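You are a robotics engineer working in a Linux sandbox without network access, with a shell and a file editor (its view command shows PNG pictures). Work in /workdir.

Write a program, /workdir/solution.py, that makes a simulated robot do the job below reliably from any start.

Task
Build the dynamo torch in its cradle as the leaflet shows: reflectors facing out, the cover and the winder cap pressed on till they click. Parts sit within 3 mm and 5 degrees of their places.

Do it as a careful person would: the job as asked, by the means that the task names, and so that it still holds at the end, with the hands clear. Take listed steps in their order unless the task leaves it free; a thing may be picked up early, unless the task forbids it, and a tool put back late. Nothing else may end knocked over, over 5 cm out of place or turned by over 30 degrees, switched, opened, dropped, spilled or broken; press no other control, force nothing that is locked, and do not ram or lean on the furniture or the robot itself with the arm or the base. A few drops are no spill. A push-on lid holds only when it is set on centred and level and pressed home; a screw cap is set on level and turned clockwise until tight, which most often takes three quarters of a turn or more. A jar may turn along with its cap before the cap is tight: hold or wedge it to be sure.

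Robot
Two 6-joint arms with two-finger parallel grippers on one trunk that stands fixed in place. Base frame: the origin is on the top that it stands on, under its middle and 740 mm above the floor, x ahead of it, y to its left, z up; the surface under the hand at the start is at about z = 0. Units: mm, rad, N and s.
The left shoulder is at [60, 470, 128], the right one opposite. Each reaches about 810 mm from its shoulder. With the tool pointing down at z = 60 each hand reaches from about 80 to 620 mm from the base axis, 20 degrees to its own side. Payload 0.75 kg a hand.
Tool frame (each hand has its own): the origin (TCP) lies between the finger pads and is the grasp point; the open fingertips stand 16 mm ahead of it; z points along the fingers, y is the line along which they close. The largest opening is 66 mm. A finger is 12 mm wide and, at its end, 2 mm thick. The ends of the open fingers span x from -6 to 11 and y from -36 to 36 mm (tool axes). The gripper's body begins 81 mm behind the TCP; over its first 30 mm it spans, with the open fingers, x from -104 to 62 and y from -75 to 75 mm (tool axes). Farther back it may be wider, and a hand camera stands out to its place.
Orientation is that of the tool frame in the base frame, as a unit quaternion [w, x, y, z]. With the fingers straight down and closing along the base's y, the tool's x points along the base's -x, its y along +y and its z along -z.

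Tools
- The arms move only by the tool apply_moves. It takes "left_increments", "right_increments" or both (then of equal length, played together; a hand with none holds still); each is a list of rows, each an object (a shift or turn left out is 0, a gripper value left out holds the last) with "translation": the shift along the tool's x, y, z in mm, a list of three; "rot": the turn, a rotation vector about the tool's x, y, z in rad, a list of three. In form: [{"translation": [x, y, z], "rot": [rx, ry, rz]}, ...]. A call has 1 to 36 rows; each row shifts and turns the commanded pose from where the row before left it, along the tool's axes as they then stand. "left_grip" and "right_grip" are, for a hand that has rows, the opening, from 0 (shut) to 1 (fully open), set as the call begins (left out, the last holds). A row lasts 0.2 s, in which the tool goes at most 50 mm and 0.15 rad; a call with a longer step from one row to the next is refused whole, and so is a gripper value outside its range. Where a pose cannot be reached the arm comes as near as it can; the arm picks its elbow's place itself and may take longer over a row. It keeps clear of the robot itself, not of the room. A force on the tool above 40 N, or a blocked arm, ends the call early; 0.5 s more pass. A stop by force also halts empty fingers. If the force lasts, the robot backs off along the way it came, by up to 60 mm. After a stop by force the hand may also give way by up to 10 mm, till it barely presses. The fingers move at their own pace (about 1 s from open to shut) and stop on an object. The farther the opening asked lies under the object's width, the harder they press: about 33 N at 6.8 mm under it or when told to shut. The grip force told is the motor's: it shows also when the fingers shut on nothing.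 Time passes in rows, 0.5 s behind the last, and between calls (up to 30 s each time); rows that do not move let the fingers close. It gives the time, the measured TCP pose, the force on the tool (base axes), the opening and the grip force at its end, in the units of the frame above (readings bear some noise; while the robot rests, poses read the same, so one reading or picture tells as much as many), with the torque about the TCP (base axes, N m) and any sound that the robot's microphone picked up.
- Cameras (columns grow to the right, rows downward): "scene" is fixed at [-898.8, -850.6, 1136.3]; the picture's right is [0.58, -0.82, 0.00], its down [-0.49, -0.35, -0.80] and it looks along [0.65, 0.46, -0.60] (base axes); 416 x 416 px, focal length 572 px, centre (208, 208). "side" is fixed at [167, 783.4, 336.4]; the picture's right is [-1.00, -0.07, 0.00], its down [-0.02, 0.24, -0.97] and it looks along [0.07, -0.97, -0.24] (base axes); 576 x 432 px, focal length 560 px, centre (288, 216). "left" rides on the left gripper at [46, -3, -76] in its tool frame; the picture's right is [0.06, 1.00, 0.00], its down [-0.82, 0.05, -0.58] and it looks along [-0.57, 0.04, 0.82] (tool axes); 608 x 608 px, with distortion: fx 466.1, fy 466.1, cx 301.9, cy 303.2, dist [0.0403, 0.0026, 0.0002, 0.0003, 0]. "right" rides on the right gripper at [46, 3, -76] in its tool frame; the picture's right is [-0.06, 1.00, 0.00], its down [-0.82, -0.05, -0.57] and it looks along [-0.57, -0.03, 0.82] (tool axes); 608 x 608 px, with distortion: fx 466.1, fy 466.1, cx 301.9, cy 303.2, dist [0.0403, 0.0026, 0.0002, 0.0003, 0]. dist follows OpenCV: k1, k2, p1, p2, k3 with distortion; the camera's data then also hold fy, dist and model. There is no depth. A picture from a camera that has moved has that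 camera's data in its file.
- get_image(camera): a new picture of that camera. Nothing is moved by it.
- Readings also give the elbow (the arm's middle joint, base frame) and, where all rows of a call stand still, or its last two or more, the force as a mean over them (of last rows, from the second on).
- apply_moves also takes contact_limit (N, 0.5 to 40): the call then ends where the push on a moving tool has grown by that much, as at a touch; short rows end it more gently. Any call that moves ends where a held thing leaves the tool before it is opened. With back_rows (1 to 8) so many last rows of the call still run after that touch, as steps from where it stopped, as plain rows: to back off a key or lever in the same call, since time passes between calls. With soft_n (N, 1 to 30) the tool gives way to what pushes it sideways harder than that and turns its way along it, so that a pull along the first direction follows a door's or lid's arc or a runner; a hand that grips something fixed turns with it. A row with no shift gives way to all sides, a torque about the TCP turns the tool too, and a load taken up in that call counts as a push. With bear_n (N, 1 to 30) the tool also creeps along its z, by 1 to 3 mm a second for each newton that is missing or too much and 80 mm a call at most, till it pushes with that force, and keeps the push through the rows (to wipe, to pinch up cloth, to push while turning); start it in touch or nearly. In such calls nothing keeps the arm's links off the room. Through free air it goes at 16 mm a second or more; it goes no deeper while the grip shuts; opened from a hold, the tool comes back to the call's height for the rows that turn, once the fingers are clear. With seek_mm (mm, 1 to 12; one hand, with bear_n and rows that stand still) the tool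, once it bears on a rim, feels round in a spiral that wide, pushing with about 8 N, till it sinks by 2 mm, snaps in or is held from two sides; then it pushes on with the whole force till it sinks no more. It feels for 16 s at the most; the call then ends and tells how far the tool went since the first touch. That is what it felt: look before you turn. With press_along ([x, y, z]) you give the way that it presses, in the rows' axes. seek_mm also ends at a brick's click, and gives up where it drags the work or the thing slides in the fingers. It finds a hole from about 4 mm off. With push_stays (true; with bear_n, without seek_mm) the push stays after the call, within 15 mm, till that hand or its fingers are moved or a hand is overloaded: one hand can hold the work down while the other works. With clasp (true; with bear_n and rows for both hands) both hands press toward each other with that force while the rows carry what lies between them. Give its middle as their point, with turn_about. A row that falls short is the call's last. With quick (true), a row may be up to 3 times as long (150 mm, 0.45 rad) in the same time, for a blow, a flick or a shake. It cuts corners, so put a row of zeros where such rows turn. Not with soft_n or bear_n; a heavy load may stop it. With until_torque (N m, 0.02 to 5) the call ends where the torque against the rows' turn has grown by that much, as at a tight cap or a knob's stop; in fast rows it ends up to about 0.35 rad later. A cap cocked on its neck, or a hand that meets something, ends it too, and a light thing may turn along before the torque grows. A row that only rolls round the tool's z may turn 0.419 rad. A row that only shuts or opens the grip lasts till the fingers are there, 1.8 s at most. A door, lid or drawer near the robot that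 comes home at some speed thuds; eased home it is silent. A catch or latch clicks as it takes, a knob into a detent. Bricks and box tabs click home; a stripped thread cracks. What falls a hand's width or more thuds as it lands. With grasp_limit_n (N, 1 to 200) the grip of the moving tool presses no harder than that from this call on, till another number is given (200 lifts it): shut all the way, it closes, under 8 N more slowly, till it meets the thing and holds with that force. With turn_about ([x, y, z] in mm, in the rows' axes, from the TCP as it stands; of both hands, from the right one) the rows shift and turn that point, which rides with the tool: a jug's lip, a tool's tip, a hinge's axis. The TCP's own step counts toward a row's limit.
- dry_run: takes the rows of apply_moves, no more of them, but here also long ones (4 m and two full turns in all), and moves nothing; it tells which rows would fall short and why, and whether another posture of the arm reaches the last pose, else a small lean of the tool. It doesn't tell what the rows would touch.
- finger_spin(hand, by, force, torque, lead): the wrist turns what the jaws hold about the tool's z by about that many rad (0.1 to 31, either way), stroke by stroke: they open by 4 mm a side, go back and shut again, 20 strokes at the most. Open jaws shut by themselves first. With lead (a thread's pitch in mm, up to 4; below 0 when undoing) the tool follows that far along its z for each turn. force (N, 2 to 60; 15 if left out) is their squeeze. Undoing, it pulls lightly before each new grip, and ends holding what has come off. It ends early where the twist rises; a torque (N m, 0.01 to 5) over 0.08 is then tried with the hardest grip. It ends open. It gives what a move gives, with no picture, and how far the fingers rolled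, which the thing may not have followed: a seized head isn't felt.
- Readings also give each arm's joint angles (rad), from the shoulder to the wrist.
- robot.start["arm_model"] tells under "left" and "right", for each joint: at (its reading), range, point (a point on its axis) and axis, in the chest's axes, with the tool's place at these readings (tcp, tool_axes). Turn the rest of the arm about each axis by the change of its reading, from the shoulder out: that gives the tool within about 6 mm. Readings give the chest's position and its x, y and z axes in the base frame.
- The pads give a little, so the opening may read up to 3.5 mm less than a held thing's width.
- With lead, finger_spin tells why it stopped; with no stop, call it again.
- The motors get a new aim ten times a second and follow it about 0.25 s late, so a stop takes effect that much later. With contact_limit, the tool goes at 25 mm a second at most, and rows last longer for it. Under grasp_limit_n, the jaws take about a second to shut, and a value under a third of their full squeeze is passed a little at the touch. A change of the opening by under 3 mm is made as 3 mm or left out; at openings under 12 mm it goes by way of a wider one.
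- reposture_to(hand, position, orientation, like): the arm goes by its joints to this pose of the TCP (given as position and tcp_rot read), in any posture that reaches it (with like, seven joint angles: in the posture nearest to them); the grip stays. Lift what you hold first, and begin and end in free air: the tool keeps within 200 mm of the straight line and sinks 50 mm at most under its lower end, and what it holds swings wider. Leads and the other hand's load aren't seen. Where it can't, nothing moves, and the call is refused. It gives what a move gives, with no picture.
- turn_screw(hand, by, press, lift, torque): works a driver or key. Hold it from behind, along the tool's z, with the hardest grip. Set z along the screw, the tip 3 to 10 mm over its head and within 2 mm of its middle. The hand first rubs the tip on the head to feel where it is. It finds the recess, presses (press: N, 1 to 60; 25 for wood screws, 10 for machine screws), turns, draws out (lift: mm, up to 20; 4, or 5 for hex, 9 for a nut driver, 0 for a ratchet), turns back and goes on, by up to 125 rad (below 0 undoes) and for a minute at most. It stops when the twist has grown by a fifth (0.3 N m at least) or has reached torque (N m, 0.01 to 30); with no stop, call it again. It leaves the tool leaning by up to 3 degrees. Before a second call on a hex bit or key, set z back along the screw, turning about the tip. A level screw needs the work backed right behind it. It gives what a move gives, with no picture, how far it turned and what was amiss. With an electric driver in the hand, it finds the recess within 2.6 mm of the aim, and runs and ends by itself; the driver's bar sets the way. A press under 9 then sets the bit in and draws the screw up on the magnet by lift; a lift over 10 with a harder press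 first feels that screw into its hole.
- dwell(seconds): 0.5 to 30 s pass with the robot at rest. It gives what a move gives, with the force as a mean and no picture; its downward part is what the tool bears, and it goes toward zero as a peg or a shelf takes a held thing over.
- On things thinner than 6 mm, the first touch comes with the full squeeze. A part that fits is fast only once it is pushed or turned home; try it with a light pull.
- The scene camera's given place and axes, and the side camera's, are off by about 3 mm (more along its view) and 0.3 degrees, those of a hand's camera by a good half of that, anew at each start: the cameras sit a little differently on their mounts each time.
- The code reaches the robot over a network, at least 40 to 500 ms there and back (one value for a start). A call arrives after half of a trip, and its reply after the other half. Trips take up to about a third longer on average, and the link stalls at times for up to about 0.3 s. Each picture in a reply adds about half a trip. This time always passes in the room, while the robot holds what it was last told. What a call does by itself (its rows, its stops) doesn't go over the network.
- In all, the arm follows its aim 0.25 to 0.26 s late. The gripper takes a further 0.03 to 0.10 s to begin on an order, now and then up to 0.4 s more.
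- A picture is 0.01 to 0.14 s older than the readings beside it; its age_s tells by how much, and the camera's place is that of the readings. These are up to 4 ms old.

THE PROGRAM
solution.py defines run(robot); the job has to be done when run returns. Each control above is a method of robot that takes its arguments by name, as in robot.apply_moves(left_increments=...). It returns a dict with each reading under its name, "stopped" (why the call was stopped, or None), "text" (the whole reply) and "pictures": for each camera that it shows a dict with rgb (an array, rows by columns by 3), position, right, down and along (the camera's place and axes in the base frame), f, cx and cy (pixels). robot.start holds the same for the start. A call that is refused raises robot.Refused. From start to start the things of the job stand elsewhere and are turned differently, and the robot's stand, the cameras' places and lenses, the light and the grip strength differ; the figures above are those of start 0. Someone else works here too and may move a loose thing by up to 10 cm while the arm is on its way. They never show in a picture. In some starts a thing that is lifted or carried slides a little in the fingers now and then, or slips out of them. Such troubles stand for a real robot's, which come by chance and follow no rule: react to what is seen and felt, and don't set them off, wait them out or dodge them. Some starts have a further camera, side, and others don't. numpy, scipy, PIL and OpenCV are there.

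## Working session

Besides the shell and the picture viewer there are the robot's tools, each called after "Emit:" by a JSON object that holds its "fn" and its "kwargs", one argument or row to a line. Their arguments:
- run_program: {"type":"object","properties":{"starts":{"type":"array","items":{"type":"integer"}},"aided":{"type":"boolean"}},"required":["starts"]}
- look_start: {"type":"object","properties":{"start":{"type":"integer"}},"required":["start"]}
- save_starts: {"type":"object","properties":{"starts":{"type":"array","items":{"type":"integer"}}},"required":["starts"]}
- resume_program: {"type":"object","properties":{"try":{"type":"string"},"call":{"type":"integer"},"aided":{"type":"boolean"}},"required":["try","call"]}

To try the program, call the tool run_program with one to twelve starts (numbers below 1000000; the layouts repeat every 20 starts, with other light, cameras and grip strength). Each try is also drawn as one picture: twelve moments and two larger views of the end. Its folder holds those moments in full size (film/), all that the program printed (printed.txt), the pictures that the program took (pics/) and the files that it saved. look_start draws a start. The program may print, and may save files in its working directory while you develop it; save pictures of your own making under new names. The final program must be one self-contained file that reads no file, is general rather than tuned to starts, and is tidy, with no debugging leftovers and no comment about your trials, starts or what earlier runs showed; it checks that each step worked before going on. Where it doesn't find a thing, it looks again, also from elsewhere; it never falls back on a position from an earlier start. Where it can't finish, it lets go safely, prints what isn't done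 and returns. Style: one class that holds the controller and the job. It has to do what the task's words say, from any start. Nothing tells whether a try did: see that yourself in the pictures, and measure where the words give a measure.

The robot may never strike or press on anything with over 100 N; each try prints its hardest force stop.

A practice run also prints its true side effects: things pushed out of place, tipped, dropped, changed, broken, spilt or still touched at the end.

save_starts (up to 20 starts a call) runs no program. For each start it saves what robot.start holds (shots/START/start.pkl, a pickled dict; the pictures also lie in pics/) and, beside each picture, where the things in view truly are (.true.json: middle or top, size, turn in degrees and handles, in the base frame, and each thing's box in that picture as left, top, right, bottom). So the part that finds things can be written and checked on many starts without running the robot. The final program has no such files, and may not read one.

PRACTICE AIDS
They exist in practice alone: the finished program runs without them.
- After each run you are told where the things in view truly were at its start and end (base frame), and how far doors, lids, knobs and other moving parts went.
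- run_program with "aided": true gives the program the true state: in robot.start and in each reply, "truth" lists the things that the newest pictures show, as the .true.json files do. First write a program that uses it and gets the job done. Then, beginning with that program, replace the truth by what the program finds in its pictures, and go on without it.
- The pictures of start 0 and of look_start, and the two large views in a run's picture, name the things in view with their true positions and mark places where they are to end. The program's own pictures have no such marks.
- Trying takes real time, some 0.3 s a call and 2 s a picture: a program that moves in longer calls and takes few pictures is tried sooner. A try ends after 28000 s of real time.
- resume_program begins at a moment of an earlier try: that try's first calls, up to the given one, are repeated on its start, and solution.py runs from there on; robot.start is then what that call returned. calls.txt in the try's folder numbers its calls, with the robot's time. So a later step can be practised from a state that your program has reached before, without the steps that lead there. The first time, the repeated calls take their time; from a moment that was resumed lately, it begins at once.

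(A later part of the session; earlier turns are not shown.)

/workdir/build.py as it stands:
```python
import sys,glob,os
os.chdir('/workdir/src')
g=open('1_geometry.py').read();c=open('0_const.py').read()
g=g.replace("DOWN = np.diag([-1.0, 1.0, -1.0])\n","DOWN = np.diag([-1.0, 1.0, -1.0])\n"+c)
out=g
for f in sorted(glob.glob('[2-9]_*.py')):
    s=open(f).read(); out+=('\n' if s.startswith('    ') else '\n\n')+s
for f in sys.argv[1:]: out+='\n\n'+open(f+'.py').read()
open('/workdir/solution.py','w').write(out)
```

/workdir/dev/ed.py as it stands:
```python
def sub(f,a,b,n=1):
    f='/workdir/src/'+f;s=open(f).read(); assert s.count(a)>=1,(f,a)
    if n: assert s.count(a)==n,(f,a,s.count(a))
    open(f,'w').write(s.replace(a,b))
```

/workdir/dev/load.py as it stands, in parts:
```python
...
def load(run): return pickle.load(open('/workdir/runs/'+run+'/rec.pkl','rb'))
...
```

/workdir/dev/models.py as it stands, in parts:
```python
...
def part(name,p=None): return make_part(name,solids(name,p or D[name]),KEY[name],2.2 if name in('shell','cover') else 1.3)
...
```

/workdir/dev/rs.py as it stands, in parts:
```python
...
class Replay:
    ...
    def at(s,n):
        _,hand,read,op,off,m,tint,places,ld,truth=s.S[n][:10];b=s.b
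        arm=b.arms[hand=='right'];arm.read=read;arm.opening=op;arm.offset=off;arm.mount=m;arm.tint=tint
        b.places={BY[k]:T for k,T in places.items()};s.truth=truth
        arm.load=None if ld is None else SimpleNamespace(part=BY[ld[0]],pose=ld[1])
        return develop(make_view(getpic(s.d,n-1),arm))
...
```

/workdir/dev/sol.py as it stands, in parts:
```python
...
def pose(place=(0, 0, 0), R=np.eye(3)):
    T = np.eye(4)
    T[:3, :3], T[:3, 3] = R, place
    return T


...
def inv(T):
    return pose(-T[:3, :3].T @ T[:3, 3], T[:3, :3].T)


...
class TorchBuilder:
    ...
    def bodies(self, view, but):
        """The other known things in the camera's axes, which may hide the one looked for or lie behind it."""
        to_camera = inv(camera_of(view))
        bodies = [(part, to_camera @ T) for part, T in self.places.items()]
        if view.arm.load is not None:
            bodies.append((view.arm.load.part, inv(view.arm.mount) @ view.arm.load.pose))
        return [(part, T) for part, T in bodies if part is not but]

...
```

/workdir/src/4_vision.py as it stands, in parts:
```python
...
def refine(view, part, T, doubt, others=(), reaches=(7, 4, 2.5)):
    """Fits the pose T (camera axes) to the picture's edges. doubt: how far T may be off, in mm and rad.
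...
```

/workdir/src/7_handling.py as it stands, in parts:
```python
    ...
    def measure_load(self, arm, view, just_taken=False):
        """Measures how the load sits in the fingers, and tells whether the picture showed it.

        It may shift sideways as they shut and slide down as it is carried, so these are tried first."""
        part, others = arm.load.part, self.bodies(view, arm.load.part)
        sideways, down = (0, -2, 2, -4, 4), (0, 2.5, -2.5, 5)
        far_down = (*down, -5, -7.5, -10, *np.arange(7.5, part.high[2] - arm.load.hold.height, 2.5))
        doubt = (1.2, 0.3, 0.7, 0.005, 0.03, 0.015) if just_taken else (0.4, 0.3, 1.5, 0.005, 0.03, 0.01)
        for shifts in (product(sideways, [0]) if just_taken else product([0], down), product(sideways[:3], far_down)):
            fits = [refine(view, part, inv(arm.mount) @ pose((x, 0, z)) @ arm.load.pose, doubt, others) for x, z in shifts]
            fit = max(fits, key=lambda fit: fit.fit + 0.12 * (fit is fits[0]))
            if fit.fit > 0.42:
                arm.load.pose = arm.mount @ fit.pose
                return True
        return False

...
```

```bash
cd /workdir && cat src/1_geometry.py src/2_solids.py; cat dev/t5.py dev/ed.py src/spy.py src/rec.py
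```

```text
"""Builds the dynamo torch in its cradle, with two soft arms and their hand cameras."""
from itertools import product
from types import SimpleNamespace

import cv2
import numpy as np
from scipy.ndimage import gaussian_filter1d
from scipy.optimize import least_squares
from scipy.spatial import cKDTree
from scipy.spatial.transform import Rotation

DEG = np.pi / 180
DOWN = np.diag([-1.0, 1.0, -1.0])


# ---------------------------------------------------------------- poses (4 x 4, mm and rad)

def rot(vector):
    return cv2.Rodrigues(np.asarray(vector, float).reshape(3, 1))[0]


def rotvec(R):
    return Rotation.from_matrix(R).as_rotvec()


def pose(place=(0, 0, 0), R=np.eye(3)):
    T = np.eye(4)
    T[:3, :3], T[:3, 3] = R, place
    return T


def upright(x, y, z, yaw=0.0):
    return pose((x, y, z), rot((0, 0, yaw)))


def yaw_of(T):
    return np.arctan2(T[1, 0], T[0, 0])


def tilt_of(T):
    return np.arccos(min(1.0, abs(T[2, 2])))


def inv(T):
    return pose(-T[:3, :3].T @ T[:3, 3], T[:3, :3].T)


def apply(T, points):
    return np.asarray(points, float) @ T[:3, :3].T + T[:3, 3]


def twist(six):
    return pose(six[:3], rot(six[3:]))


def untwist(T):
    return np.r_[T[:3, 3], rotvec(T[:3, :3])]


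def raised(T, height):
    return pose((0, 0, height)) @ T


def unit(v):
    return v / np.maximum(np.linalg.norm(v, axis=-1, keepdims=True), 1e-12)


def wrap(angle, period=2 * np.pi):
    return (angle + period / 2) % period - period / 2


# ---------------------------------------------------------------- arms

def skew(v):
    return np.array([[0, -v[2], v[1]], [v[2], 0, -v[0]], [-v[1], v[0], 0]])


def read_tool(reading, hand):
    w, x, y, z = reading[hand + '_tcp_rot']
    return pose(reading[hand + '_position'], Rotation.from_quat([x, y, z, w]).as_matrix())


def read_camera(picture):
    axes = np.array([picture['right'], picture['down'], picture['along']], float).T
    return pose(picture['position'], Rotation.from_matrix(axes).as_matrix())


def make_arm(start, hand):
    """The arm's chain of joints, and what is learnt about it while it works."""
    model = start['arm_model'][hand]
    real = [i for i, (low, high) in enumerate(model['range']) if high > low]
    chest = pose(start['chest position'], Rotation.from_matrix(np.array(start['chest axes']).T).as_matrix())
    points = apply(chest, np.array(model['point'])[real])
    axes = unit(np.array(model['axis'])[real] @ chest[:3, :3].T)
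    screws = np.zeros((6, 4, 4))
    for screw, point, axis in zip(screws, points, axes):
        screw[:3, :3], screw[:3, 3] = skew(axis), np.cross(point, axis)
    tool = chest @ pose(model['tcp'], Rotation.from_matrix(np.array(model['tool_axes']).T).as_matrix())
    given_mount = inv(read_tool(start, hand)) @ read_camera(start['pictures'][hand])
    return SimpleNamespace(
        hand=hand, real=real, zero=np.array(model['at'])[real], limits=np.array(model['range'])[real],
        points=points, axes=axes, screws=screws, tool=tool, given_mount=given_mount, mount=given_mount,
        finger_mount=given_mount, tint=np.zeros(2), offset=np.zeros(6), trim=np.zeros(6),
        read=None, aim=None, opening=0.0, load=None, parked=False, sightings=[], failures=[])


def forward(arm, q):
    """The tool's pose, and the joints' points and axes, for one posture or many."""
    q = np.asarray(q, float)
    T, points, axes = np.eye(4), [], []
    for j, screw in enumerate(arm.screws):
        angle = (q[..., j] - arm.zero[j])[..., None, None]
        T = T @ (np.eye(4) + np.sin(angle) * screw + (1 - np.cos(angle)) * (screw @ screw))
        points.append(T[..., :3, :3] @ arm.points[j] + T[..., :3, 3])
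        axes.append(T[..., :3, :3] @ arm.axes[j])
    return T @ arm.tool, np.stack(points, -2), np.stack(axes, -2)


def lead(arm, q, heading, push):
    """How far the joints' aims must be ahead of posture q, for joints that move this way and a push down in N."""
    T, points, axes = forward(arm, q)
    levers = np.cross(axes, T[:3, 3] - points)[:, 2] / 1000
    return levers * (JOINT_LOAD - push) / JOINT_STIFFNESS + heading * (JOINT_PLAY + JOINT_PLAY_RISE * np.abs(levers)) + arm.trim


def converge(arm, goal, q):
    """The posture near q that puts the tool at goal, or None."""
    q = np.array(q, float)
    for _ in range(25):
        T, points, axes = forward(arm, q)
        error = np.r_[goal[:3, 3] - T[:3, 3], rotvec(goal[:3, :3] @ T[:3, :3].T)]
        step = np.linalg.lstsq(np.c_[np.cross(axes, T[:3, 3] - points), axes].T, error, rcond=None)[0]
        q += step * min(1.0, 0.5 / max(np.abs(step).max(), 1e-9))
        if np.abs(step).max() < 1e-5:
            return q
    return None


def wrist_of(arm, T):
    """From the shoulder to the wrist, with the tool in the pose T."""
    return apply(T @ inv(arm.tool), arm.points[4]) - arm.points[1]


def lifted(arm, T, height):
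    """The tool pose T raised, and drawn in as far as the arm's reach needs."""
    wrist = wrist_of(arm, raised(T, height))
    excess = np.hypot(*wrist[:2]) - np.sqrt(max((WRIST_REACH - 1) ** 2 - wrist[2] ** 2, 0))
    return pose(-max(excess, 0) * unit(wrist * (1, 1, 0))) @ raised(T, height)


def posture(arm, goal):
    """The elbow-up posture that puts the tool at goal, well inside the arm's reach and ranges, or None."""
    wrist = wrist_of(arm, goal)
    if np.linalg.norm(wrist) > WRIST_REACH:
        return None
    was = arm.points[4] - arm.points[1]
    waist = arm.zero[0] + arm.axes[0, 2] * (np.arctan2(wrist[1], wrist[0]) - np.arctan2(was[1], was[0]))
    q = np.array([wrap(waist), 0.2, 1.4, 0.0, 1.5, 0.0])
    q[5] = -wrap(yaw_of(inv(forward(arm, q)[0]) @ goal))
    q = converge(arm, goal, q)
    if q is None:
        return None
    q[5] = wrap(q[5])
    inside = np.all((q > arm.limits[:, 0] + 0.08) & (q < arm.limits[:, 1] - 0.08))
    return q if inside and abs(q[3]) < 1.2 and q[4] > 0.3 else None


def hand_points(opening):
    """Points on the outside of the fingers, their rail, the cameras and the wrist (tool axes)."""
    points = []
    for side in (-1, 1):
        for z, thick, x0, x1 in ((16, 3, -6, 9), (6, 7, -6, 11), (-6, 13, -6, 13), (-20, 20, -8, 17),
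                                 (-40, 29, -12, 22), (-65, 40, -16, 28)):
            points += [(x, side * (opening / 2 + t), z) for x in (x0, x1) for t in (0, thick)]
        for z in (-81, -112):
            points += [(x, side * y, z) for x in (-30, 0, 30) for y in (25, 50, 75)]
        points += [(62, side * 22, z) for z in (-70, -112)]
        points += [(x, side * 24, z) for x in (-104, -80, -55) for z in (-81, -135)]
        points += [(x, side * 38, z) for x in (-38, 0, 38) for z in (-145, -175, -205, -235)]
    return np.array(points, float)


def body_points(arm, q, opening):
    """Points that stand for the hand and the arm, for each of the postures q."""
    T, joints, _ = forward(arm, np.atleast_2d(q))
    hand = hand_points(opening) @ T[:, :3, :3].transpose(0, 2, 1) + T[:, None, :3, 3]
    share = np.linspace(0, 1, 9)[None, :, None]
    links = [joints[:, a, None] * (1 - share) + joints[:, b, None] * share for a, b in ((1, 2), (2, 4))]
    return hand, np.concatenate(links, 1)


# ---------------------------------------------------------------- distances to what stands about

def box_distance(points, low, high):
    beyond = np.maximum(low - points, points - high)
    return np.linalg.norm(np.maximum(beyond, 0), axis=-1) + np.minimum(beyond.max(-1), 0)


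def drum_distance(points, radius, top):
    beyond = np.stack([np.hypot(points[..., 0], points[..., 1]) - radius, points[..., 2] - top], -1)
    return np.linalg.norm(np.maximum(beyond, 0), axis=-1) + np.minimum(beyond.max(-1), 0)


def trunk_distance(points):
    """The trunk: a stepped foot at the origin, and a tube that leans back from it."""
    foot = [drum_distance(points, radius, top) for radius, top in ((51, 48), (42, 78), (30, 108))]
    along, rest = unit(np.array([-0.31, 0.0, 1.0])), points - (0, 0, 100)
    tube = np.linalg.norm(rest - np.maximum(rest @ along, 0)[..., None] * along, axis=-1) - 20
    return np.min(foot + [tube], axis=0)


def plinth_distance(arm, points):
    """An arm's own foot and shoulder, and the box behind them."""
    points = points - arm.points[1] * (1, 1, 0)
    drums = [drum_distance(points, radius, top) for radius, top in ((110, 16), (70, 82), (62, 200))]
    return np.min(drums + [box_distance(points, (-195, -60, 0), (0, 60, 62))], axis=0)


def is_barred(arm, q, opening):
    """For each posture, whether the robot would stop the hand short of it, for coming too near the arm's foot."""
    finger = [(-6, 0, 12), (13, 0, 12), (-28, 21, -46), (28, 21, -46), (-16, 34, -92), (16, 34, -92)]
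    points = [(x, side * (opening / 2 + thick), z) for x, thick, z in finger for side in (-1, 1)]
    points += [(x, y, -90) for x in (-60, 50) for y in (-20, 20)]
    T = forward(arm, np.atleast_2d(q) - arm.offset)[0]
    points = points @ T[:, :3, :3].transpose(0, 2, 1) + T[:, None, :3, 3] - arm.points[1] * (1, 1, 0)
    return drum_distance(points, 119, 116).min(1) < 0


def leaflet_distance(points):
    """The leaflet on its stand, in its own axes: x along its foot, y back from it."""
    face = points[..., 2] * np.cos(LEAFLET_SLOPE) - points[..., 1] * np.sin(LEAFLET_SLOPE)
    return np.maximum(face, box_distance(points, (-LEAFLET_HALF, 0, 0), (LEAFLET_HALF, 195, LEAFLET_TOP)))
# ---------------------------------------------------------------- solids

def prism(outline, z0, z1, material, bevel=0.0, smooth=False, frame=np.eye(4), toothed=False):
    """A convex solid over an anticlockwise outline: its faces, and its edges with the two faces at each."""
    a = np.c_[outline, np.zeros(len(outline))]
    b = np.roll(a, -1, 0)
    up = np.tile([0.0, 0.0, 1.0], (len(a), 1))
    out = unit(np.cross(b - a, up))
    low, high = a + z0 * up, a + z1 * up
    normals = np.r_[out, up[:1], -up[:1]] @ frame[:3, :3].T
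    levels = (normals * apply(frame, np.r_[low, high[:1], low[:1]])).sum(1)
    rims = [(high, high + b - a, out, up, False)]
    if z1 - z0 > 0.5:
        rims += [(low, low + b - a, out, -up, False), (low, high, out, np.roll(out, 1, 0), smooth)]
    edges = [(apply(frame, p), apply(frame, q), n @ frame[:3, :3].T, m @ frame[:3, :3].T, 0.0 if soft else bevel, soft, toothed)
             for rim in rims for p, q, n, m in zip(*rim[:4]) for soft in rim[4:]]
    corners = apply(frame, np.r_[low, high])
    return SimpleNamespace(normals=normals, levels=levels, edges=edges, corners=corners, material=MATERIAL[material],
                           middle=corners.mean(0), radius=np.linalg.norm(corners - corners.mean(0), axis=1).max())


def block(x0, x1, y0, y1, z0, z1, material, bevel=0.0):
    (x0, x1), (y0, y1) = sorted((x0, x1)), sorted((y0, y1))
    return prism([(x0, y0), (x1, y0), (x1, y1), (x0, y1)], z0, z1, material, bevel)


def drum(x, radius, z0, z1, material, bevel=0.0, frame=np.eye(4), toothed=False):
    n = 16 if radius < 5 else 32 if radius < 14 else 48
    angles = np.arange(n) * 2 * np.pi / n
    outline = radius / np.cos(np.pi / n) * np.c_[np.cos(angles), np.sin(angles)] + (x, 0)
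    return prism(outline, z0, z1, material, bevel, True, frame, toothed)


class Part:
    """A thing's model, with points along its edges; key is the material that gives it away."""

    def __init__(self, name, solids, key, **facts):
        vars(self).update(facts, name=name, solids=solids, key=MATERIAL[key])
        corners = np.concatenate([solid.corners for solid in solids])
        self.low, self.high = corners.min(0), corners.max(0)
        self.middle = (self.low + self.high) / 2
        self.radius = np.linalg.norm(corners - self.middle, axis=1).max()
        rows, spacing = [], 2.2 if self.radius > 50 else 1.3
        for p, q, n, m, bevel, soft, toothed in (edge for solid in solids for edge in solid.edges):
            length = np.linalg.norm(q - p)
            count, inset = max(1, int(length / spacing)), min(bevel / length, 0.25)
            for share in inset + (1 - 2 * inset) * (np.arange(count) + 0.5) / count:
                rows.append(np.r_[p + share * (q - p), (q - p) / length, n, m, bevel, soft, toothed])
        self.edges = np.array(rows)
        self.outline = self.edges[np.unique(np.floor(self.edges[:, :3] / 12), axis=0, return_index=True)[1], :3]

    def distance(self, points):
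        """How far the points, given in its own axes, are from it at least."""
        distance = box_distance(points, self.low, self.high)
        near = distance < 25
        exact = np.min([(points[near] @ solid.normals.T - solid.levels).max(1) for solid in self.solids], axis=0)
        distance[near] = np.maximum(distance[near], exact)
        return distance


def cast(bodies, directions):
    """What the camera's rays meet among bodies (part, pose in the camera's axes): distance, material, normal, body."""
    depth, material = np.full(len(directions), np.inf), np.zeros(len(directions), int)
    normal, which = np.zeros((len(directions), 3)), np.full(len(directions), -1)
    for index, (part, T) in enumerate(bodies):
        origin, D = inv(T)[:3, 3], directions @ T[:3, :3]
        for solid in part.solids:
            to = solid.middle - origin
            near = np.flatnonzero((D @ to) ** 2 > to @ to - solid.radius ** 2)
            slope = D[near] @ solid.normals.T
            t = (solid.levels - solid.normals @ origin) / np.where(slope == 0, 1e-12, slope)
            enter = np.where(slope < 0, t, -np.inf)
            first = enter.max(1)
            hit = (first > 0) & (first < np.where(slope >= 0, t, np.inf).min(1)) & (first < depth[near])
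            near = near[hit]
            depth[near], material[near], which[near] = first[hit], solid.material, index
            normal[near] = solid.normals[enter[hit].argmax(1)] @ T[:3, :3].T
    return depth, material, normal, which
from rs import *
import sol
F=[];r0=sol.refine
def rr(*a,**k): F.append(r0(*a,**k));return F[-1]
sol.refine=rr;D={}
for run in sys.argv[1:]:
    R=Replay(run);first=True;bad=0
    for l in R.log:
        if '== plan' in l: first=True
        if 'load fit' not in l: continue
        n=int(l.split()[0])
        if n not in R.S or bad>5: continue
        v=R.at(n);b=R.b;arm=v.arm;part=arm.load.part;arm.load.hold=part.holds[0];p0=arm.load.pose;F.clear();t=time.time()
        ok=b.measure_load(arm,v,first);f=max((f.fit for f in F if f.fit and (not ok or np.allclose(arm.mount@f.pose,arm.load.pose))),default=0)
        old=np.array(l.split('[')[1].split(']')[0].split(),float)
        wrong=max((g.fit for g in F if g.fit and np.linalg.norm((arm.mount@g.pose-arm.load.pose)[:3,3])>2),default=0)
        D.setdefault(part.name,[]).append((f,wrong))
        if len(F)>5 or np.linalg.norm(old-arm.load.pose[:3,3])>1: bad+=1;print(run,n,part.name,first,ok,len(F),'%.2f'%f,'prior',p0[:3,3],'old',old,'new',arm.load.pose[:3,3],'%.1fs'%(time.time()-t))
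        first=False
for k,v in D.items(): v=np.array(v);print(k,len(v),'right',np.percentile(v[:,0],[0,10,50]),'wrong',np.percentile(v[:,1],[50,90,100]))
def sub(f,a,b,n=1):
    f='/workdir/src/'+f;s=open(f).read(); assert s.count(a)>=1,(f,a)
    if n: assert s.count(a)==n,(f,a,s.count(a))
    open(f,'w').write(s.replace(a,b))
TRUE = {'shell':'torch shell','cover':'torch cover','winder':'torch winder'}
def true_pose(rec, part):
    t = rec.truth[TRUE.get(part.name, part.name)]
    return upright(*t['centre'][:2], 0, t['yaw'] * DEG) @ pose((-part.middle[0] if part is WINDER else 0, 0, 0))
def six(T):
    u = untwist(T); return np.r_[u[:3], u[3:] / DEG]
LOG = open('log.txt', 'w'); STATE = []
def spy(b, rec):
    import builtins
    def log(*a): print('%4d' % rec.n, *a, file=LOG, flush=True)
    def tr(p):
        t = rec.truth.get(TRUE.get(p.name, p.name)); return '' if t is None else 'T %s y%s t%s' % (t['centre'], t['yaw'], t.get('tilt'))
    def hook(n, after, before=None):
        f = getattr(b, n)
        def g(*a, **k):
            s = before(*a) if before else None
            r = f(*a, **k); after(r, s, *a); return r
        setattr(b, n, g)
    G = globals(); last = {}
    for n in ('refine', 'match_standing'):
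        def w(f, n=n):
            def g(*a, **k): last[n] = f(*a, **k); last[n + 's'] = last.get(n + 's', [])[-80:] + [last[n]]; return last[n]
            return g
        G[n] = w(G[n])
    hook('locate', lambda r, s, v, p, *a: log('locate', p.name, r, 'suits %.2f' % getattr(last.get('match_standing'), 'suits', 0), 'fit %.2f n %d' % (last['refine'].fit, last['refine'].count), six(inv(s) @ b.places[p])[[0, 1, 2, 5]], b.places[p][:3, 3], round(yaw_of(b.places[p]) / DEG), tr(p)), lambda v, p, *a: b.places[p])
    hook('measure_load', lambda r, s, arm, *a: log('   load fit %.2f n %d of %d' % (*max(((f.fit, f.count) for f in last['refines'] if f.fit and (not r or np.allclose(arm.mount @ f.pose, arm.load.pose))), default=(0, 0)), len(last['refines'])), arm.load.pose[:3, 3], six(arm.load.pose @ pose(R=rot((0, np.pi, 0))))[3:], 'open', arm.opening), lambda *a: last.update(refines=[]))
    hook('sight_seat', lambda r, s, arm, turn: log('   seat fit %.2f n %d' % (last['refine'].fit, last['refine'].count), six(inv(b.seat(arm.load.part, turn)) @ r)[[0, 1, 5]]))
    hook('lower', lambda r, s, arm, place, off: log('   lower', np.array(off), 'from', s, 'to', b.load_in(arm, place), 'click' * b.clicked), lambda arm, place, off: b.load_in(arm, place))
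    hook('press_home', lambda r, s, arm: log('   press', r, 'seated' * r, (rec.n - s[1]), 'sank %.1f' % (s[0] - b.tool(arm)[2, 3]), 'F', b.reply[arm.hand + '_ft_force']), lambda arm: (b.tool(arm)[2, 3], rec.n))
    hook('plan', lambda r, s, p: log('== plan', p.name, r.arm.hand, 'gap %d hold %d lean %d' % (r.gap, r.hold is not p.holds[0], tilt_of(r.tool) / DEG), '' if r.onward is None else r.onward[:2, 3]))
    hook('find', lambda r, s, p, *a: log('find', p.name, len(r), b.places[p][:2, 3], round(yaw_of(b.places[p]) / DEG), tr(p)))
    hook('learn_arm', lambda r, s, arm: log('learn', arm.hand, len(arm.sightings), arm.offset / DEG))
    def seated(r, s, arm, p):
        f = max(last['refines'][-4:-1], key=lambda f: f.fit); log('   seated', p.name, 'fit %.2f n %d' % (f.fit, f.count), six(inv(b.places[p]) @ b.tool(arm) @ arm.mount @ f.pose) if f.fit else '', tr(p), r)
    hook('is_seated', seated)
    def snap(arm):
        r = pic(arm); STATE.append((rec.n, arm.hand, r.read, r.opening, arm.offset.copy(), arm.mount.copy(), arm.tint.copy(), {p.name: T.copy() for p, T in b.places.items()}, None if arm.load is None else (arm.load.part.name, arm.load.pose.copy()), dict(rec.truth))); return r
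    pic = b.picture; b.picture = snap
    def pr(*a, **k):
        builtins.print(*a, **k)
        if 'file' not in k: builtins.print('%4d !!' % rec.n, *a, file=LOG, flush=True)
    G['print'] = pr
    note = rec.note
    def note2(r):
        note(r)
        if r.get('heard'): log('      heard', r['heard'])
    rec.note = note2
def run(robot):
    rec = Rec(robot); b = TorchBuilder(rec); spy(b, rec)
    try: b.build()
    except Exception: traceback.print_exc(); traceback.print_exc(file=LOG)
    print('time', b.reply['time'], rec.n, 'fitted', len(b.fitted)); rec.save(STATE); LOG.close()

import pickle, time, traceback
np.set_printoptions(precision=2, suppress=True, linewidth=190)
class Rec:
    def __init__(s, robot):
        s.r = robot; s.start = robot.start; s.Refused = robot.Refused; s.calls = []; s.n = 0; s.truth = {}
        s.note(robot.start)
    def note(s, r):
        for t in r.get('truth', None) or []:
            s.truth[t['name']] = t
    def __getattr__(s, name):
        f = getattr(s.r, name)
        def call(**kw):
            s.n += 1
            try: r = f(**kw)
            except s.Refused as e:
                s.calls.append((name, kw, str(e))); print('   REFUSED', name, e); raise
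            s.note(r)
            k = dict(r); k['pictures'] = {c: {a: (cv2.imencode('.png', b)[1] if a == 'rgb' else b) for a, b in p.items()} for c, p in r.get('pictures', {}).items()}
            s.calls.append((name, kw, k))
            if r.get('stopped'): print('   STOPPED', s.n, name, r['stopped'])
            return r
        return call
    def save(s, extra=None): pickle.dump(dict(start=s.start, calls=s.calls, extra=extra), open('rec.pkl', 'wb'))
```

```bash
cd /workdir/dev && python3 - <<'E'
from ed import sub
sub('7_handling.py','''        for shifts in (product(sideways, [0]) if just_taken else product([0], down), product(sideways[:3], far_down)):
            fits = [refine(view, part, inv(arm.mount) @ pose((x, 0, z)) @ arm.load.pose, doubt, others) for x, z in shifts]
            fit = max(fits, key=lambda fit: fit.fit + 0.12 * (fit is fits[0]))
''','''        for shifts in (product(sideways, down[:3]) if just_taken else product([0], down), product(sideways[:3], far_down)):
            fits = {(x, z): refine(view, part, inv(arm.mount) @ pose((x, 0, z)) @ arm.load.pose, doubt, others) for x, z in shifts}
            fit = fits[max(fits, key=lambda shift: fits[shift].fit - 0.09 * any(shift) - 0.008 * np.hypot(*shift))]
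''')
E
cd /workdir && python3 build.py && cat dev/rs.py | head -50; ls runs | tail -40; sed -i 's/if len(F)>5 or/if len(F)>(15 if first else 5) or/' dev/t5.py
```

```text
from sv import *
BY={p.name:p for p in [SHELL]+PARTS}
class Replay:
    def __init__(s,run):
        s.d=load(run);s.b=TorchBuilder(SimpleNamespace(start=s.d['start']));s.S={e[0]:e for e in s.d['extra']}
        s.log=open('/workdir/runs/'+run+'/log.txt').read().split('\n')
    def at(s,n):
        _,hand,read,op,off,m,tint,places,ld,truth=s.S[n][:10];b=s.b
        arm=b.arms[hand=='right'];arm.read=read;arm.opening=op;arm.offset=off;arm.mount=m;arm.tint=tint
        b.places={BY[k]:T for k,T in places.items()};s.truth=truth
        arm.load=None if ld is None else SimpleNamespace(part=BY[ld[0]],pose=ld[1])
        return develop(make_view(getpic(s.d,n-1),arm))
def draw(v,fits,k=3,c=None,r=100):
    im=bgr(v.rgb,.8)
    c=np.array(c if c is not None else project(v,fits[0].pose[:3,3]));im=crop(im,c,r,k)
    for f in fits:
        if not f.fit: continue
        for p,g in zip(project(v,apply(f.pose,f.edges.points)),f.good):
            q=(p-c+r)*k;cv2.circle(im,(int(q[0]*16),int(q[1]*16)),16,(0,255,0) if g else (255,0,255),-1,cv2.LINE_AA,4)
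    return im
020_start126
020_start127
020_start128
020_start129
021_start130
021_start132
021_start135
021_start137
021_start138
021_start242
021_start256
021_start351
021_start464
022_start1
022_start102
022_start106
022_start109
022_start111
022_start112
022_start114
023_start123409
023_start17441
023_start234570
023_start28902
023_start3160
023_start345691
023_start40523
023_start55564
023_start61785
023_start77306
023_start83227
023_start99948
024_start345691
024_start456712
024_start55564
024_start567833
024_start61785
024_start678954
024_start789075
024_start99948
```

```bash
cd /workdir/dev && head -20 sv.py; ls -la sol.py; (for r in 024_start99948 023_start3160 024_start345691 024_start456712 024_start55564 024_start567833; do python3 t5.py $r > /tmp/t5_$r.txt 2>&1 & done; wait); for r in 024_start99948 023_start3160 024_start345691 024_start456712 024_start55564 024_start567833; do cat /tmp/t5_$r.txt | cut -c1-200; done
```

```text
import sys,os,subprocess,time
sys.path.insert(0,'/workdir/dev')
from load import *
subprocess.run('cd /workdir && cp solution.py /tmp/keep.py && python3 build.py aid && mv solution.py dev/sol.py && mv /tmp/keep.py solution.py',shell=True)
from sol import *
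RUNS=['010_start%d'%n for n in (20,23,24,25,28,29,30,32,33,35,36,37)]
def setup(run,calibrated=True):
    d=load(run);b=TorchBuilder(SimpleNamespace(start=d['start']));e=d['extra'];V={'survey':[],'shell':[]}
    for arm,off,m in zip(b.arms,e['offsets'],e['mounts']):
        raw=[]
        for tag,hand,i,read,op in e['log']:
            if hand==arm.hand:
                arm.read=read;arm.opening=op;raw.append((tag,make_view(getpic(d,i),arm)))
        arm.tint=table_tint([v for t,v in raw if t=='survey'])
        if calibrated: arm.offset=off;arm.mount=arm.finger_mount=m
        else: arm.mount=arm.finger_mount=measure_mount([develop(v) for t,v in raw[:7:2]])
        for t,v in raw: V[t].append(develop(v))
    rec=SimpleNamespace(truth=e['truth'])
    t=rec.truth['leaflet'];rec.leaflet=upright(*t['centre'][:2], 0, t['yaw'] * DEG) @ pose((0, -96, 0))
    return b,V,rec,e
-rw-r--r-- 1 agent agent 83202 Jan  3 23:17 sol.py
mv: cannot stat '/tmp/keep.py': No such file or directory
024_start99948 231 drive gear True True 15 0.75 prior [ 2.64  0.   31.73] old [ 2.02  0.11 31.56] new [ 2.4   0.09 29.28] 2.0s
024_start99948 265 cover True True 54 0.79 prior [ 1.71  0.   25.14] old [ 1.71  0.   25.14] new [ 1.92 -0.2  35.67] 4.6s
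024_start99948 268 cover False True 43 0.92 prior [ 1.71  0.   25.14] old [ 1.71  0.   25.14] new [ 1.8  -0.23 36.11] 4.1s
024_start99948 277 cover False True 43 0.92 prior [ 1.71  0.   25.14] old [ 1.71  0.   25.14] new [ 1.87 -0.18 41.1 ] 1.8s
024_start99948 286 cover False True 43 0.92 prior [ 1.71  0.   25.14] old [ 1.71  0.   25.14] new [ 1.84 -0.22 40.42] 1.1s
024_start99948 295 cover False True 43 0.90 prior [ 1.71  0.   25.14] old [ 1.71  0.   25.14] new [ 2.02 -0.21 40.06] 1.3s
reflector block 3 right [0.85 0.87 0.93] wrong [0.19 0.44 0.5 ]
cell pack 3 right [0.64 0.67 0.79] wrong [0.46 0.68 0.74]
dynamo 3 right [0.71 0.72 0.73] wrong [0.29 0.6  0.68]
small gear 3 right [0.47 0.49 0.57] wrong [0.4  0.52 0.55]
drive gear 3 right [0.62 0.63 0.63] wrong [0.46 0.56 0.59]
cover 5 right [0.79 0.83 0.92] wrong [0.6  0.63 0.64]
023_start3160 142 cell pack False True 4 0.73 prior [ 2.19  0.07 26.92] old [ 1.93  0.08 26.84] new [ 2.28  0.17 25.68] 0.4s
023_start3160 196 small gear True True 15 0.61 prior [ 2.75  0.   22.2 ] old [ 2.75  0.   22.2 ] new [ 0.68 -0.03 19.58] 1.8s
023_start3160 199 small gear False True 28 0.56 prior [ 2.75  0.   22.2 ] old [ 2.75  0.   22.2 ] new [ 0.61 -0.04 20.11] 3.9s
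023_start3160 205 small gear False True 28 0.55 prior [ 2.75  0.   22.2 ] old [ 2.75  0.   22.2 ] new [ 0.55 -0.01 20.15] 3.8s
023_start3160 213 small gear False True 28 0.61 prior [ 2.75  0.   22.2 ] old [ 2.75  0.   22.2 ] new [ 0.76 -0.02 19.5 ] 3.8s
023_start3160 219 small gear False True 28 0.59 prior [ 2.75  0.   22.2 ] old [ 2.75  0.   22.2 ] new [ 0.76  0.   19.47] 3.1s
reflector block 3 right [0.86 0.87 0.93] wrong [0.27 0.31 0.32]
cell pack 3 right [0.73 0.74 0.79] wrong [0.35 0.49 0.53]
dynamo 3 right [0.68 0.68 0.71] wrong [0.32 0.64 0.72]
small gear 5 right [0.55 0.55 0.59] wrong [0.46 0.51 0.52]
mv: cannot stat '/tmp/keep.py': No such file or directory
reflector block 3 right [0.82 0.83 0.85] wrong [0.12 0.47 0.56]
cell pack 3 right [0.6  0.64 0.79] wrong [0.33 0.5  0.54]
dynamo 3 right [0.56 0.58 0.7 ] wrong [0.69 0.79 0.81]
small gear 3 right [0.53 0.53 0.53] wrong [0.35 0.38 0.39]
drive gear 3 right [0.59 0.59 0.59] wrong [0.5  0.63 0.66]
cover 3 right [0.46 0.47 0.5 ] wrong [0.31 0.41 0.44]
winder 3 right [0.79 0.79 0.81] wrong [0.35 0.58 0.64]
winder cap 3 right [0.78 0.79 0.83] wrong [0.5  0.61 0.64]
mv: cannot stat '/tmp/keep.py': No such file or directory
024_start456712 370 winder cap True True 15 1.00 prior [ 1.54  0.   19.48] old [ 0.54  0.01 17.46] new [-0.17 -0.07 19.02] 1.4s
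reflector block 3 right [0.8  0.81 0.86] wrong [0.17 0.45 0.53]
cell pack 3 right [0.63 0.66 0.8 ] wrong [0.38 0.53 0.57]
dynamo 3 right [0.73 0.73 0.74] wrong [0.29 0.64 0.73]
small gear 3 right [0.53 0.55 0.63] wrong [0.42 0.64 0.69]
drive gear 3 right [0.59 0.59 0.61] wrong [0.57 0.64 0.66]
cover 5 right [0.5  0.53 0.58] wrong [0.34 0.56 0.64]
winder 3 right [0.52 0.55 0.64] wrong [0.38 0.59 0.64]
winder cap 4 right [0.83 0.83 0.83] wrong [0.32 0.6  0.67]
mv: cannot stat 'solution.py': No such file or directory
024_start55564 339 drive gear True True 15 0.70 prior [ 1.92  0.   30.62] old [ 2.56 -0.06 30.55] new [ 3.33 -0.04 28.29] 2.2s
024_start55564 447 winder cap True True 15 0.91 prior [ 3.1   0.   19.73] old [ 2.1  -0.02 17.87] new [ 1.38 -0.06 19.11] 0.3s
reflector block 3 right [0.86 0.87 0.92] wrong [0.12 0.48 0.57]
cell pack 5 right [0.78 0.79 0.83] wrong [0.33 0.53 0.55]
dynamo 3 right [0.68 0.69 0.72] wrong [0.31 0.59 0.66]
small gear 8 right [0.53 0.53 0.59] wrong [0.37 0.43 0.47]
drive gear 5 right [0.51 0.54 0.59] wrong [0.46 0.64 0.7 ]
cover 3 right [0.59 0.59 0.59] wrong [0.18 0.53 0.62]
winder 3 right [0.53 0.55 0.63] wrong [0.47 0.52 0.53]
winder cap 5 right [0.74 0.78 0.91] wrong [0.44 0.66 0.7 ]
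cp: cannot stat 'solution.py': No such file or directory
024_start567833 263 drive gear True True 15 0.73 prior [ 1.79  0.   28.21] old [ 2.97  0.04 25.86] new [ 2.13 -0.   28.22] 2.1s
reflector block 5 right [0.83 0.86 0.98] wrong [0.57 0.59 0.59]
cell pack 3 right [0.53 0.58 0.79] wrong [0.35 0.54 0.58]
dynamo 3 right [0.65 0.67 0.73] wrong [0.3  0.62 0.71]
small gear 3 right [0.51 0.51 0.55] wrong [0.43 0.58 0.62]
drive gear 3 right [0.6  0.6  0.62] wrong [0.52 0.74 0.79]
cover 3 right [0.53 0.56 0.65] wrong [0.31 0.47 0.52]
winder 3 right [0.67 0.67 0.67] wrong [0.44 0.61 0.65]
winder cap 3 right [0.83 0.84 0.88] wrong [0.19 0.57 0.67]
```

```bash
cd /workdir && sed -i "s#open('/workdir/solution.py','w').write(out)#dest=os.environ.get('OUT','/workdir/solution.py');open(dest+str(os.getpid()),'w').write(out);os.replace(dest+str(os.getpid()),dest)#" build.py && sed -i "s#^subprocess.run.*#subprocess.run('cd /workdir \&\& OUT=/workdir/dev/sol.py python3 build.py aid',shell=True)#" dev/sv.py && python3 build.py && ls -la solution.py && grep -n -A14 '== plan drive' runs/024_start55564/log.txt | cut -c1-170; cat dev/st4.py; nproc
```

```text
-rw-r--r-- 1 agent agent 81481 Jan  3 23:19 solution.py
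73: 302 == plan drive gear left gap 18 hold 0 lean 0 [220.  60.]
74- 305 locate drive gear True suits 0.96 fit 0.74 n 165 [-1.35  0.18 -0.04 -0.  ] [399.95 112.37  -0.15] 115 T [396.0, 117.0, 15.0] y-66.0 t0
75- 307 locate drive gear True suits 0.96 fit 0.66 n 164 [-0.01  0.1  -0.19 -4.  ] [399.86 112.32  -0.35] 111 T [396.0, 117.0, 15.0] y-66.0 t0
76- 313    load fit 0.52 n 60 [ 2.03  0.26 31.21] [-0.03  0.39  0.01] open 6.9
77- 316    load fit 0.50 n 58 [ 2.04  0.27 31.09] [-0.05  0.35  0.03] open 6.9
78- 320    lower [0 0] from [-0.94 -0.    4.16] to [-0.13 -0.47 -0.63] 
79- 326 locate drive gear True suits 0.94 fit 0.75 n 187 [-0.19  0.4  -0.08  4.  ] [219.64  59.9   -0.08] 4 T [216.0, 63.0, 15.0] y180.0 t0
80: 326 == plan drive gear right gap 18 hold 0 lean 0 
81- 331 locate drive gear True suits 0.95 fit 0.71 n 168 [ 1.52  0.65  0.09 -6.  ] [221.11  60.66   0.01] -2 T [216.0, 63.0, 15.0] y180.0 t0
82- 333 locate drive gear True suits 0.96 fit 0.69 n 161 [-0.28  0.01  0.08  0.  ] [220.83  60.68   0.09] -2 T [216.0, 63.0, 15.0] y180.0 t0
83- 339    load fit 0.47 n 54 [ 2.56 -0.06 30.55] [0.01 1.15 0.09] open 6.9
84- 342    load fit 0.47 n 54 [ 2.74 -0.16 30.75] [0.   1.27 0.13] open 6.9
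85- 342    seat fit 0.66 n 207 [ 0.   -0.7  -0.02]
86- 351    lower [0. 0.] from [-0.03  0.67 12.54] to [-0.36  0.36 -2.82] 
87- 352    load fit 0.52 n 54 [ 2.76 -0.18 30.33] [-0.01  0.87  0.15] open 6.9
88- 359    seated drive gear fit 0.68 n 152 [-0.13 -0.42 -0.23 -0.29  0.1   0.06] T [350.0, -85.0, 52.0] y87.0 t0 True
89- 362 locate cover True suits 0.87 fit 0.96 n 203 [  -6.11   -0.2    -3.14 -177.77] [ 519.58 -302.51   -3.14] 2 T [518.0, -296.0, 13.0] y2.0 t0
90- 362 == plan cover right gap 14 hold 0 lean 0 
91- 365 locate cover True suits 0.92 fit 0.81 n 108 [-0.11  1.19  0.29  0.  ] [ 519.43 -301.32   -2.85] 2 T [518.0, -296.0, 13.0] y2.0 t0
92- 367 locate cover True suits 0.90 fit 0.77 n 99 [ 0.15  0.17  0.1  -0.05] [ 519.57 -301.15   -2.74] 2 T [518.0, -296.0, 13.0] y2.0 t0
93- 376    load fit 0.61 n 67 [ 2.02 -0.11 23.38] [ -0.19   0.03 179.79] open 54.9
94- 380    load fit 0.59 n 64 [ 1.97 -0.09 23.33] [ -0.63  -0.1  179.69] open 54.9
import sys,glob,re,numpy as np
for f in sorted(sum([glob.glob('/workdir/runs/'+a+'/log.txt') for a in sys.argv[1:]],[])):
    out=[]
    for l in open(f):
        if 'lower' in l: h=np.array(re.findall(r'\[([^\]]*)\]',l)[-1].split(),float)[2]
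        if 'load fit' in l: z=np.array(re.findall(r'\[([^\]]*)\]',l)[0].split(),float)[2]
        if 'seated' in l: out.append('%4.1f(%4.1f)'%(h,z))
    print(f.split('/')[-2][4:],' '.join(out))
2
```

```bash
cd /workdir/dev && cat > t6.py <<'E'
from rs import *
import re,glob,pickle
out=[]
for run in sys.argv[2:]:
    if not os.path.exists('/workdir/runs/'+run+'/rec.pkl'): continue
    R=Replay(run);first=None
    for l in R.log:
        if '== plan' in l: first=None
        if 'lower' in l: h=np.array(re.findall(r'\[([^\]]*)\]',l)[-1].split(),float)[2]
        if 'load fit' in l:
            z=np.array(re.findall(r'\[([^\]]*)\]',l)[0].split(),float)[2]
            if first is None: first=int(l.split()[0]);z0=z
        if 'seated' in l and first in R.S and 'False' not in l:
            v=R.at(first);b=R.b;arm=v.arm;part=arm.load.part;p0=arm.load.pose;others=b.bodies(v,part);res={}
            for dz in (0.7,2.0):
                for x,zz in product((0,-2,2,-4,4),(0,2.5,-2.5)):
                    f=refine(v,part,inv(arm.mount)@pose((x,0,zz))@p0,(1.2,.3,dz,.005,.03,.015),others)
                    res[dz,x,zz]=(f.fit,f.count,(arm.mount@f.pose)[:3,3] if f.fit else p0[:3,3])
            out.append((run,first,part.name,p0[:3,3],z+h,res));first=None
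pickle.dump(out,open(sys.argv[1],'wb'))
E
export OMP_NUM_THREADS=1 OPENBLAS_NUM_THREADS=1; (timeout 560 python3 t6.py /tmp/a.pkl $(cd ../runs; ls -d 021_* 022_*) & timeout 560 python3 t6.py /tmp/b.pkl $(cd ../runs; ls -d 023_* 024_*) ; wait); ls -la /tmp/a.pkl /tmp/b.pkl
```

```text
-rw-r--r-- 1 agent agent 464958 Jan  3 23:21 /tmp/a.pkl
-rw-r--r-- 1 agent agent 443195 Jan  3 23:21 /tmp/b.pkl
```

```bash
cd /workdir/dev && cat > t7.py <<'E'
import pickle,numpy as np
np.set_printoptions(precision=2,suppress=True,linewidth=200)
O=pickle.load(open('/tmp/a.pkl','rb'))+pickle.load(open('/tmp/b.pkl','rb'))
names=list(dict.fromkeys(o[2] for o in O));print(len(O),names)
def ev(tag,dz,zs,a,b,xs=(0,-2,2,-4,4),show=False):
    E={n:[] for n in names}
    for run,n,name,p0,ref,res in O:
        k=max((k for k in res if k[0]==dz and k[2] in zs and k[1] in xs),key=lambda k:res[k][0]-a*any(k[1:])-b*np.hypot(*k[1:]))
        p=res[k][2] if res[k][0]>.42 else p0
        E[name].append(p[2]-ref)
        if show and abs(p[2]-ref)>2.2: print('   ',run,n,name,k,'%.2f'%res[k][0],p0,p,'ref %.1f'%ref)
    print('%-22s'%tag,' | '.join('%5.2f %4.2f'%(np.median(E[n]),np.percentile(np.abs(E[n]),85)) for n in names))
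print('%-22s'%'prior',' | '.join('%5.2f %4.2f'%(np.median(e),np.percentile(np.abs(e),85)) for n in names for e in [[o[3][2]-o[4] for o in O if o[2]==n]]))
for dz in (.7,2.):
    ev('x only %.1f'%dz,dz,(0,),.12,0)
    for a in (0,.05,.09,.15): ev('xz %.1f %.2f'%(dz,a),dz,(0,2.5,-2.5),a,.008)
ev('',.7,(0,2.5,-2.5),.09,.008,show=True)
ev('',2.,(0,2.5,-2.5),.09,.008,show=True)
E
python3 t7.py
```

```text
250 ['reflector block', 'cell pack', 'dynamo', 'small gear', 'drive gear', 'cover', 'winder', 'winder cap']
prior                   0.99 1.86 |  1.08 2.26 |  1.54 2.11 |  0.53 1.79 |  1.79 3.07 |  0.17 2.99 |  0.80 1.70 |  0.32 0.90
x only 0.7              0.47 1.48 |  0.16 1.72 |  1.23 1.77 |  0.23 1.70 |  1.64 2.87 | -0.52 3.81 |  0.51 1.39 | -0.03 0.64
xz 0.7 0.00             0.48 1.42 | -0.08 1.72 |  0.86 1.43 | -1.73 2.50 |  0.43 1.98 | -0.53 3.57 |  0.09 1.77 | -0.15 1.07
xz 0.7 0.05             0.47 1.24 |  0.04 1.72 |  0.94 1.43 | -1.38 2.40 |  0.99 2.14 | -0.53 3.57 |  0.22 1.46 | -0.08 0.95
xz 0.7 0.09             0.47 1.28 |  0.04 1.72 |  1.04 1.67 | -0.90 2.03 |  1.15 2.48 | -0.53 3.57 |  0.35 1.39 | -0.08 0.95
xz 0.7 0.15             0.47 1.28 |  0.04 1.72 |  1.09 1.73 | -0.40 1.98 |  1.54 2.72 | -0.52 3.57 |  0.46 1.32 | -0.05 0.79
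x only 2.0              0.46 1.01 | -0.20 1.76 |  0.84 1.26 | -0.77 1.66 |  1.24 2.04 | -0.55 3.59 |  0.13 0.87 | -0.16 0.67
xz 2.0 0.00             0.40 0.97 | -0.13 1.71 |  0.84 1.31 | -1.52 2.45 |  0.68 1.47 | -0.55 3.59 | -0.33 1.56 | -0.16 0.84
xz 2.0 0.05             0.42 1.01 | -0.20 1.76 |  0.84 1.26 | -1.00 1.66 |  1.00 1.78 | -0.55 3.59 | -0.04 1.32 | -0.16 0.70
xz 2.0 0.09             0.42 1.01 | -0.20 1.76 |  0.84 1.26 | -0.89 1.66 |  1.09 1.93 | -0.55 3.59 |  0.12 1.22 | -0.16 0.67
xz 2.0 0.15             0.42 1.01 | -0.20 1.76 |  0.84 1.26 | -0.79 1.55 |  1.15 2.04 | -0.55 3.59 |  0.13 1.05 | -0.16 0.67
    021_start130 156 cell pack (0.7, 4, 0) 0.97 [ 2.37  0.   28.71] [ 4.06  0.01 26.91] ref 29.3
    021_start130 320 drive gear (0.7, 0, 0) 0.57 [ 2.68  0.   31.34] [ 1.76  0.14 31.03] ref 28.3
    021_start256 261 drive gear (0.7, 0, 0) 0.59 [ 2.41  0.   31.35] [ 2.    0.05 31.21] ref 29.0
    021_start464 194 dynamo (0.7, 0, 0) 0.68 [ 2.48  0.   21.36] [ 1.63 -0.1  21.19] ref 18.8
    021_start464 342 drive gear (0.7, 0, 0) 0.61 [ 3.14  0.   30.29] [ 3.22 -0.18 30.12] ref 27.3
    022_start102 278 cover (0.7, 0, 0) 0.95 [ 2.86  0.   25.31] [ 3.36 -0.05 24.29] ref 28.3
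    022_start106 228 small gear (0.7, 2, -2.5) 0.63 [ 2.05  0.   22.59] [ 3.69  0.   20.  ] ref 22.2
    022_start109 131 cell pack (0.7, 0, 0) 0.81 [ 2.33  0.   28.82] [ 3.08  0.11 27.92] ref 30.6
    022_start109 272 cover (0.7, 0, 0) 0.77 [ 2.49  0.   25.41] [ 2.58 -0.12 23.88] ref 28.6
    022_start111 204 small gear (0.7, 2, -2.5) 0.69 [ 1.97  0.   21.08] [ 3.81  0.08 18.48] ref 21.0
    022_start111 270 cover (0.7, 0, 0) 0.65 [ 1.74  0.   25.72] [ 1.62  0.11 24.89] ref 30.5
    022_start112 94 reflector block (0.7, 0, 0) 0.76 [ 2.04  0.   26.38] [ 2.68  0.21 26.42] ref 29.0
    022_start112 205 small gear (0.7, 0, 0) 0.59 [ 1.39  0.   21.33] [ 2.52 -0.02 21.41] ref 24.1
    022_start114 265 drive gear (0.7, 0, 0) 0.53 [ 1.43  0.   31.45] [ 0.35  0.09 31.06] ref 28.0
    023_start123409 331 winder (0.7, 0, 0) 0.59 [ 2.12  0.   19.85] [ 1.2  -0.28 19.11] ref 16.4
    023_start17441 196 small gear (0.7, 0, -2.5) 0.64 [ 2.21  0.   22.71] [ 2.9   0.01 20.25] ref 22.7
    023_start234570 313 drive gear (0.7, 0, 0) 0.53 [ 2.71  0.   31.13] [ 1.06 -0.03 30.71] ref 28.1
    023_start40523 314 winder (0.7, 0, 0) 0.72 [ 2.61  0.   18.8 ] [ 2.36 -0.2  18.7 ] ref 15.6
    023_start77306 262 drive gear (0.7, 0, 0) 0.61 [ 1.55  0.   31.53] [ 1.01 -0.09 31.35] ref 28.9
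    023_start83227 111 reflector block (0.7, 0, 0) 0.93 [ 2.26  0.   27.39] [ 2.15  0.08 26.5 ] ref 29.1
    024_start345691 168 dynamo (0.7, 0, 0) 0.70 [ 2.21  0.   22.27] [ 2.18 -0.1  22.28] ref 19.8
    024_start345691 272 cover (0.7, 0, 0) 0.50 [ 1.96  0.   24.28] [ 2.24 -0.05 24.1 ] ref 28.5
    024_start55564 195 dynamo (0.7, 0, -2.5) 0.77 [ 2.82  0.   20.3 ] [ 1.95 -0.13 17.76] ref 20.3
    024_start789075 270 drive gear (0.7, 0, 0) 0.63 [ 2.28  0.   30.37] [ 2.24 -0.14 30.33] ref 33.5
    024_start789075 304 cover (0.7, 0, 0) 0.76 [ 2.04  0.   24.62] [ 2.39 -0.15 23.33] ref 30.4
    024_start789075 375 winder cap (0.7, 0, 0) 0.83 [ 2.85  0.   19.08] [ 2.95 -0.09 19.08] ref 21.8
                        0.47 1.28 |  0.04 1.72 |  1.04 1.67 | -0.90 2.03 |  1.15 2.48 | -0.53 3.57 |  0.35 1.39 | -0.08 0.95
    021_start130 156 cell pack (2.0, 0, 0) 0.81 [ 2.37  0.   28.71] [ 4.13  0.01 26.83] ref 29.3
    021_start132 194 small gear (2.0, 0, 0) 0.71 [ 2.55  0.   21.85] [ 2.89 -0.02 21.57] ref 23.8
    021_start464 342 drive gear (2.0, 0, 0) 0.64 [ 3.14  0.   30.29] [ 3.38 -0.15 29.59] ref 27.3
    022_start102 278 cover (2.0, 0, 0) 0.95 [ 2.86  0.   25.31] [ 3.37 -0.05 24.27] ref 28.3
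    022_start109 131 cell pack (2.0, 0, 0) 0.81 [ 2.33  0.   28.82] [ 3.12  0.11 27.79] ref 30.6
    022_start109 272 cover (2.0, 0, 0) 0.87 [ 2.49  0.   25.41] [ 2.85 -0.02 23.56] ref 28.6
    022_start111 204 small gear (2.0, 2, -2.5) 0.67 [ 1.97  0.   21.08] [ 3.92  0.1  18.23] ref 21.0
    022_start111 270 cover (2.0, 0, 0) 0.70 [ 1.74  0.   25.72] [ 1.77 -0.09 24.13] ref 30.5
    022_start112 94 reflector block (2.0, 0, 0) 0.76 [ 2.04  0.   26.38] [ 2.68  0.21 26.43] ref 29.0
    022_start112 205 small gear (2.0, 0, 0) 0.59 [ 1.39  0.   21.33] [ 2.43 -0.02 21.6 ] ref 24.1
    023_start83227 111 reflector block (2.0, 0, 0) 0.93 [ 2.26  0.   27.39] [ 2.17  0.07 26.42] ref 29.1
    024_start345691 272 cover (2.0, 0, 0) 0.50 [ 1.96  0.   24.28] [ 2.27 -0.05 24.09] ref 28.5
    024_start55564 339 drive gear (2.0, 0, 0) 0.59 [ 1.92  0.   30.62] [ 2.68 -0.06 30.3 ] ref 27.5
    024_start678954 257 drive gear (2.0, 0, 0) 0.51 [ 2.48  0.   31.33] [ 2.43  0.   30.04] ref 27.8
    024_start789075 270 drive gear (2.0, 0, 0) 0.62 [ 2.28  0.   30.37] [ 2.31 -0.13 30.17] ref 33.5
    024_start789075 304 cover (2.0, 0, 0) 0.77 [ 2.04  0.   24.62] [ 2.4  -0.15 23.3 ] ref 30.4
    024_start789075 375 winder cap (2.0, 0, 0) 0.79 [ 2.85  0.   19.08] [ 2.95 -0.09 19.09] ref 21.8
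                        0.42 1.01 | -0.20 1.76 |  0.84 1.26 | -0.89 1.66 |  1.09 1.93 | -0.55 3.59 |  0.12 1.22 | -0.16 0.67
```

```bash
cd /workdir/dev && python3 - <<'E'
from ed import sub
sub('7_handling.py','(1.2, 0.3, 0.7, 0.005, 0.03, 0.015) if just_taken','(1.2, 0.3, 2, 0.005, 0.03, 0.015) if just_taken')
sub('7_handling.py','- 0.09 * any(shift) - 0.008','- 0.1 * any(shift) - 0.008')
E
cd .. && python3 build.py rec spy && python3 -c "
import random
random.seed(5);print([random.randrange(1000,999999)//20*20+k for k in range(20)]);print([random.randrange(1000,999999)//20*20+k for k in range(20)]);print([random.randrange(1000,999999)//20*20+k for k in range(20)])"
```

```text
[654140, 268841, 778822, 376943, 834824, 724985, 989226, 883387, 776828, 684709, 968130, 556791, 31412, 882173, 489254, 814655, 990196, 262157, 681498, 55379]
[945660, 165461, 119702, 390843, 492844, 911625, 259546, 400247, 571168, 107929, 602830, 262451, 14752, 767713, 228254, 428975, 294056, 191937, 961858, 910599]
[803920, 409341, 168342, 799923, 836864, 76425, 146506, 648947, 648448, 467449, 133850, 139671, 2872, 914733, 6574, 220635, 812176, 226957, 174918, 915799]
```

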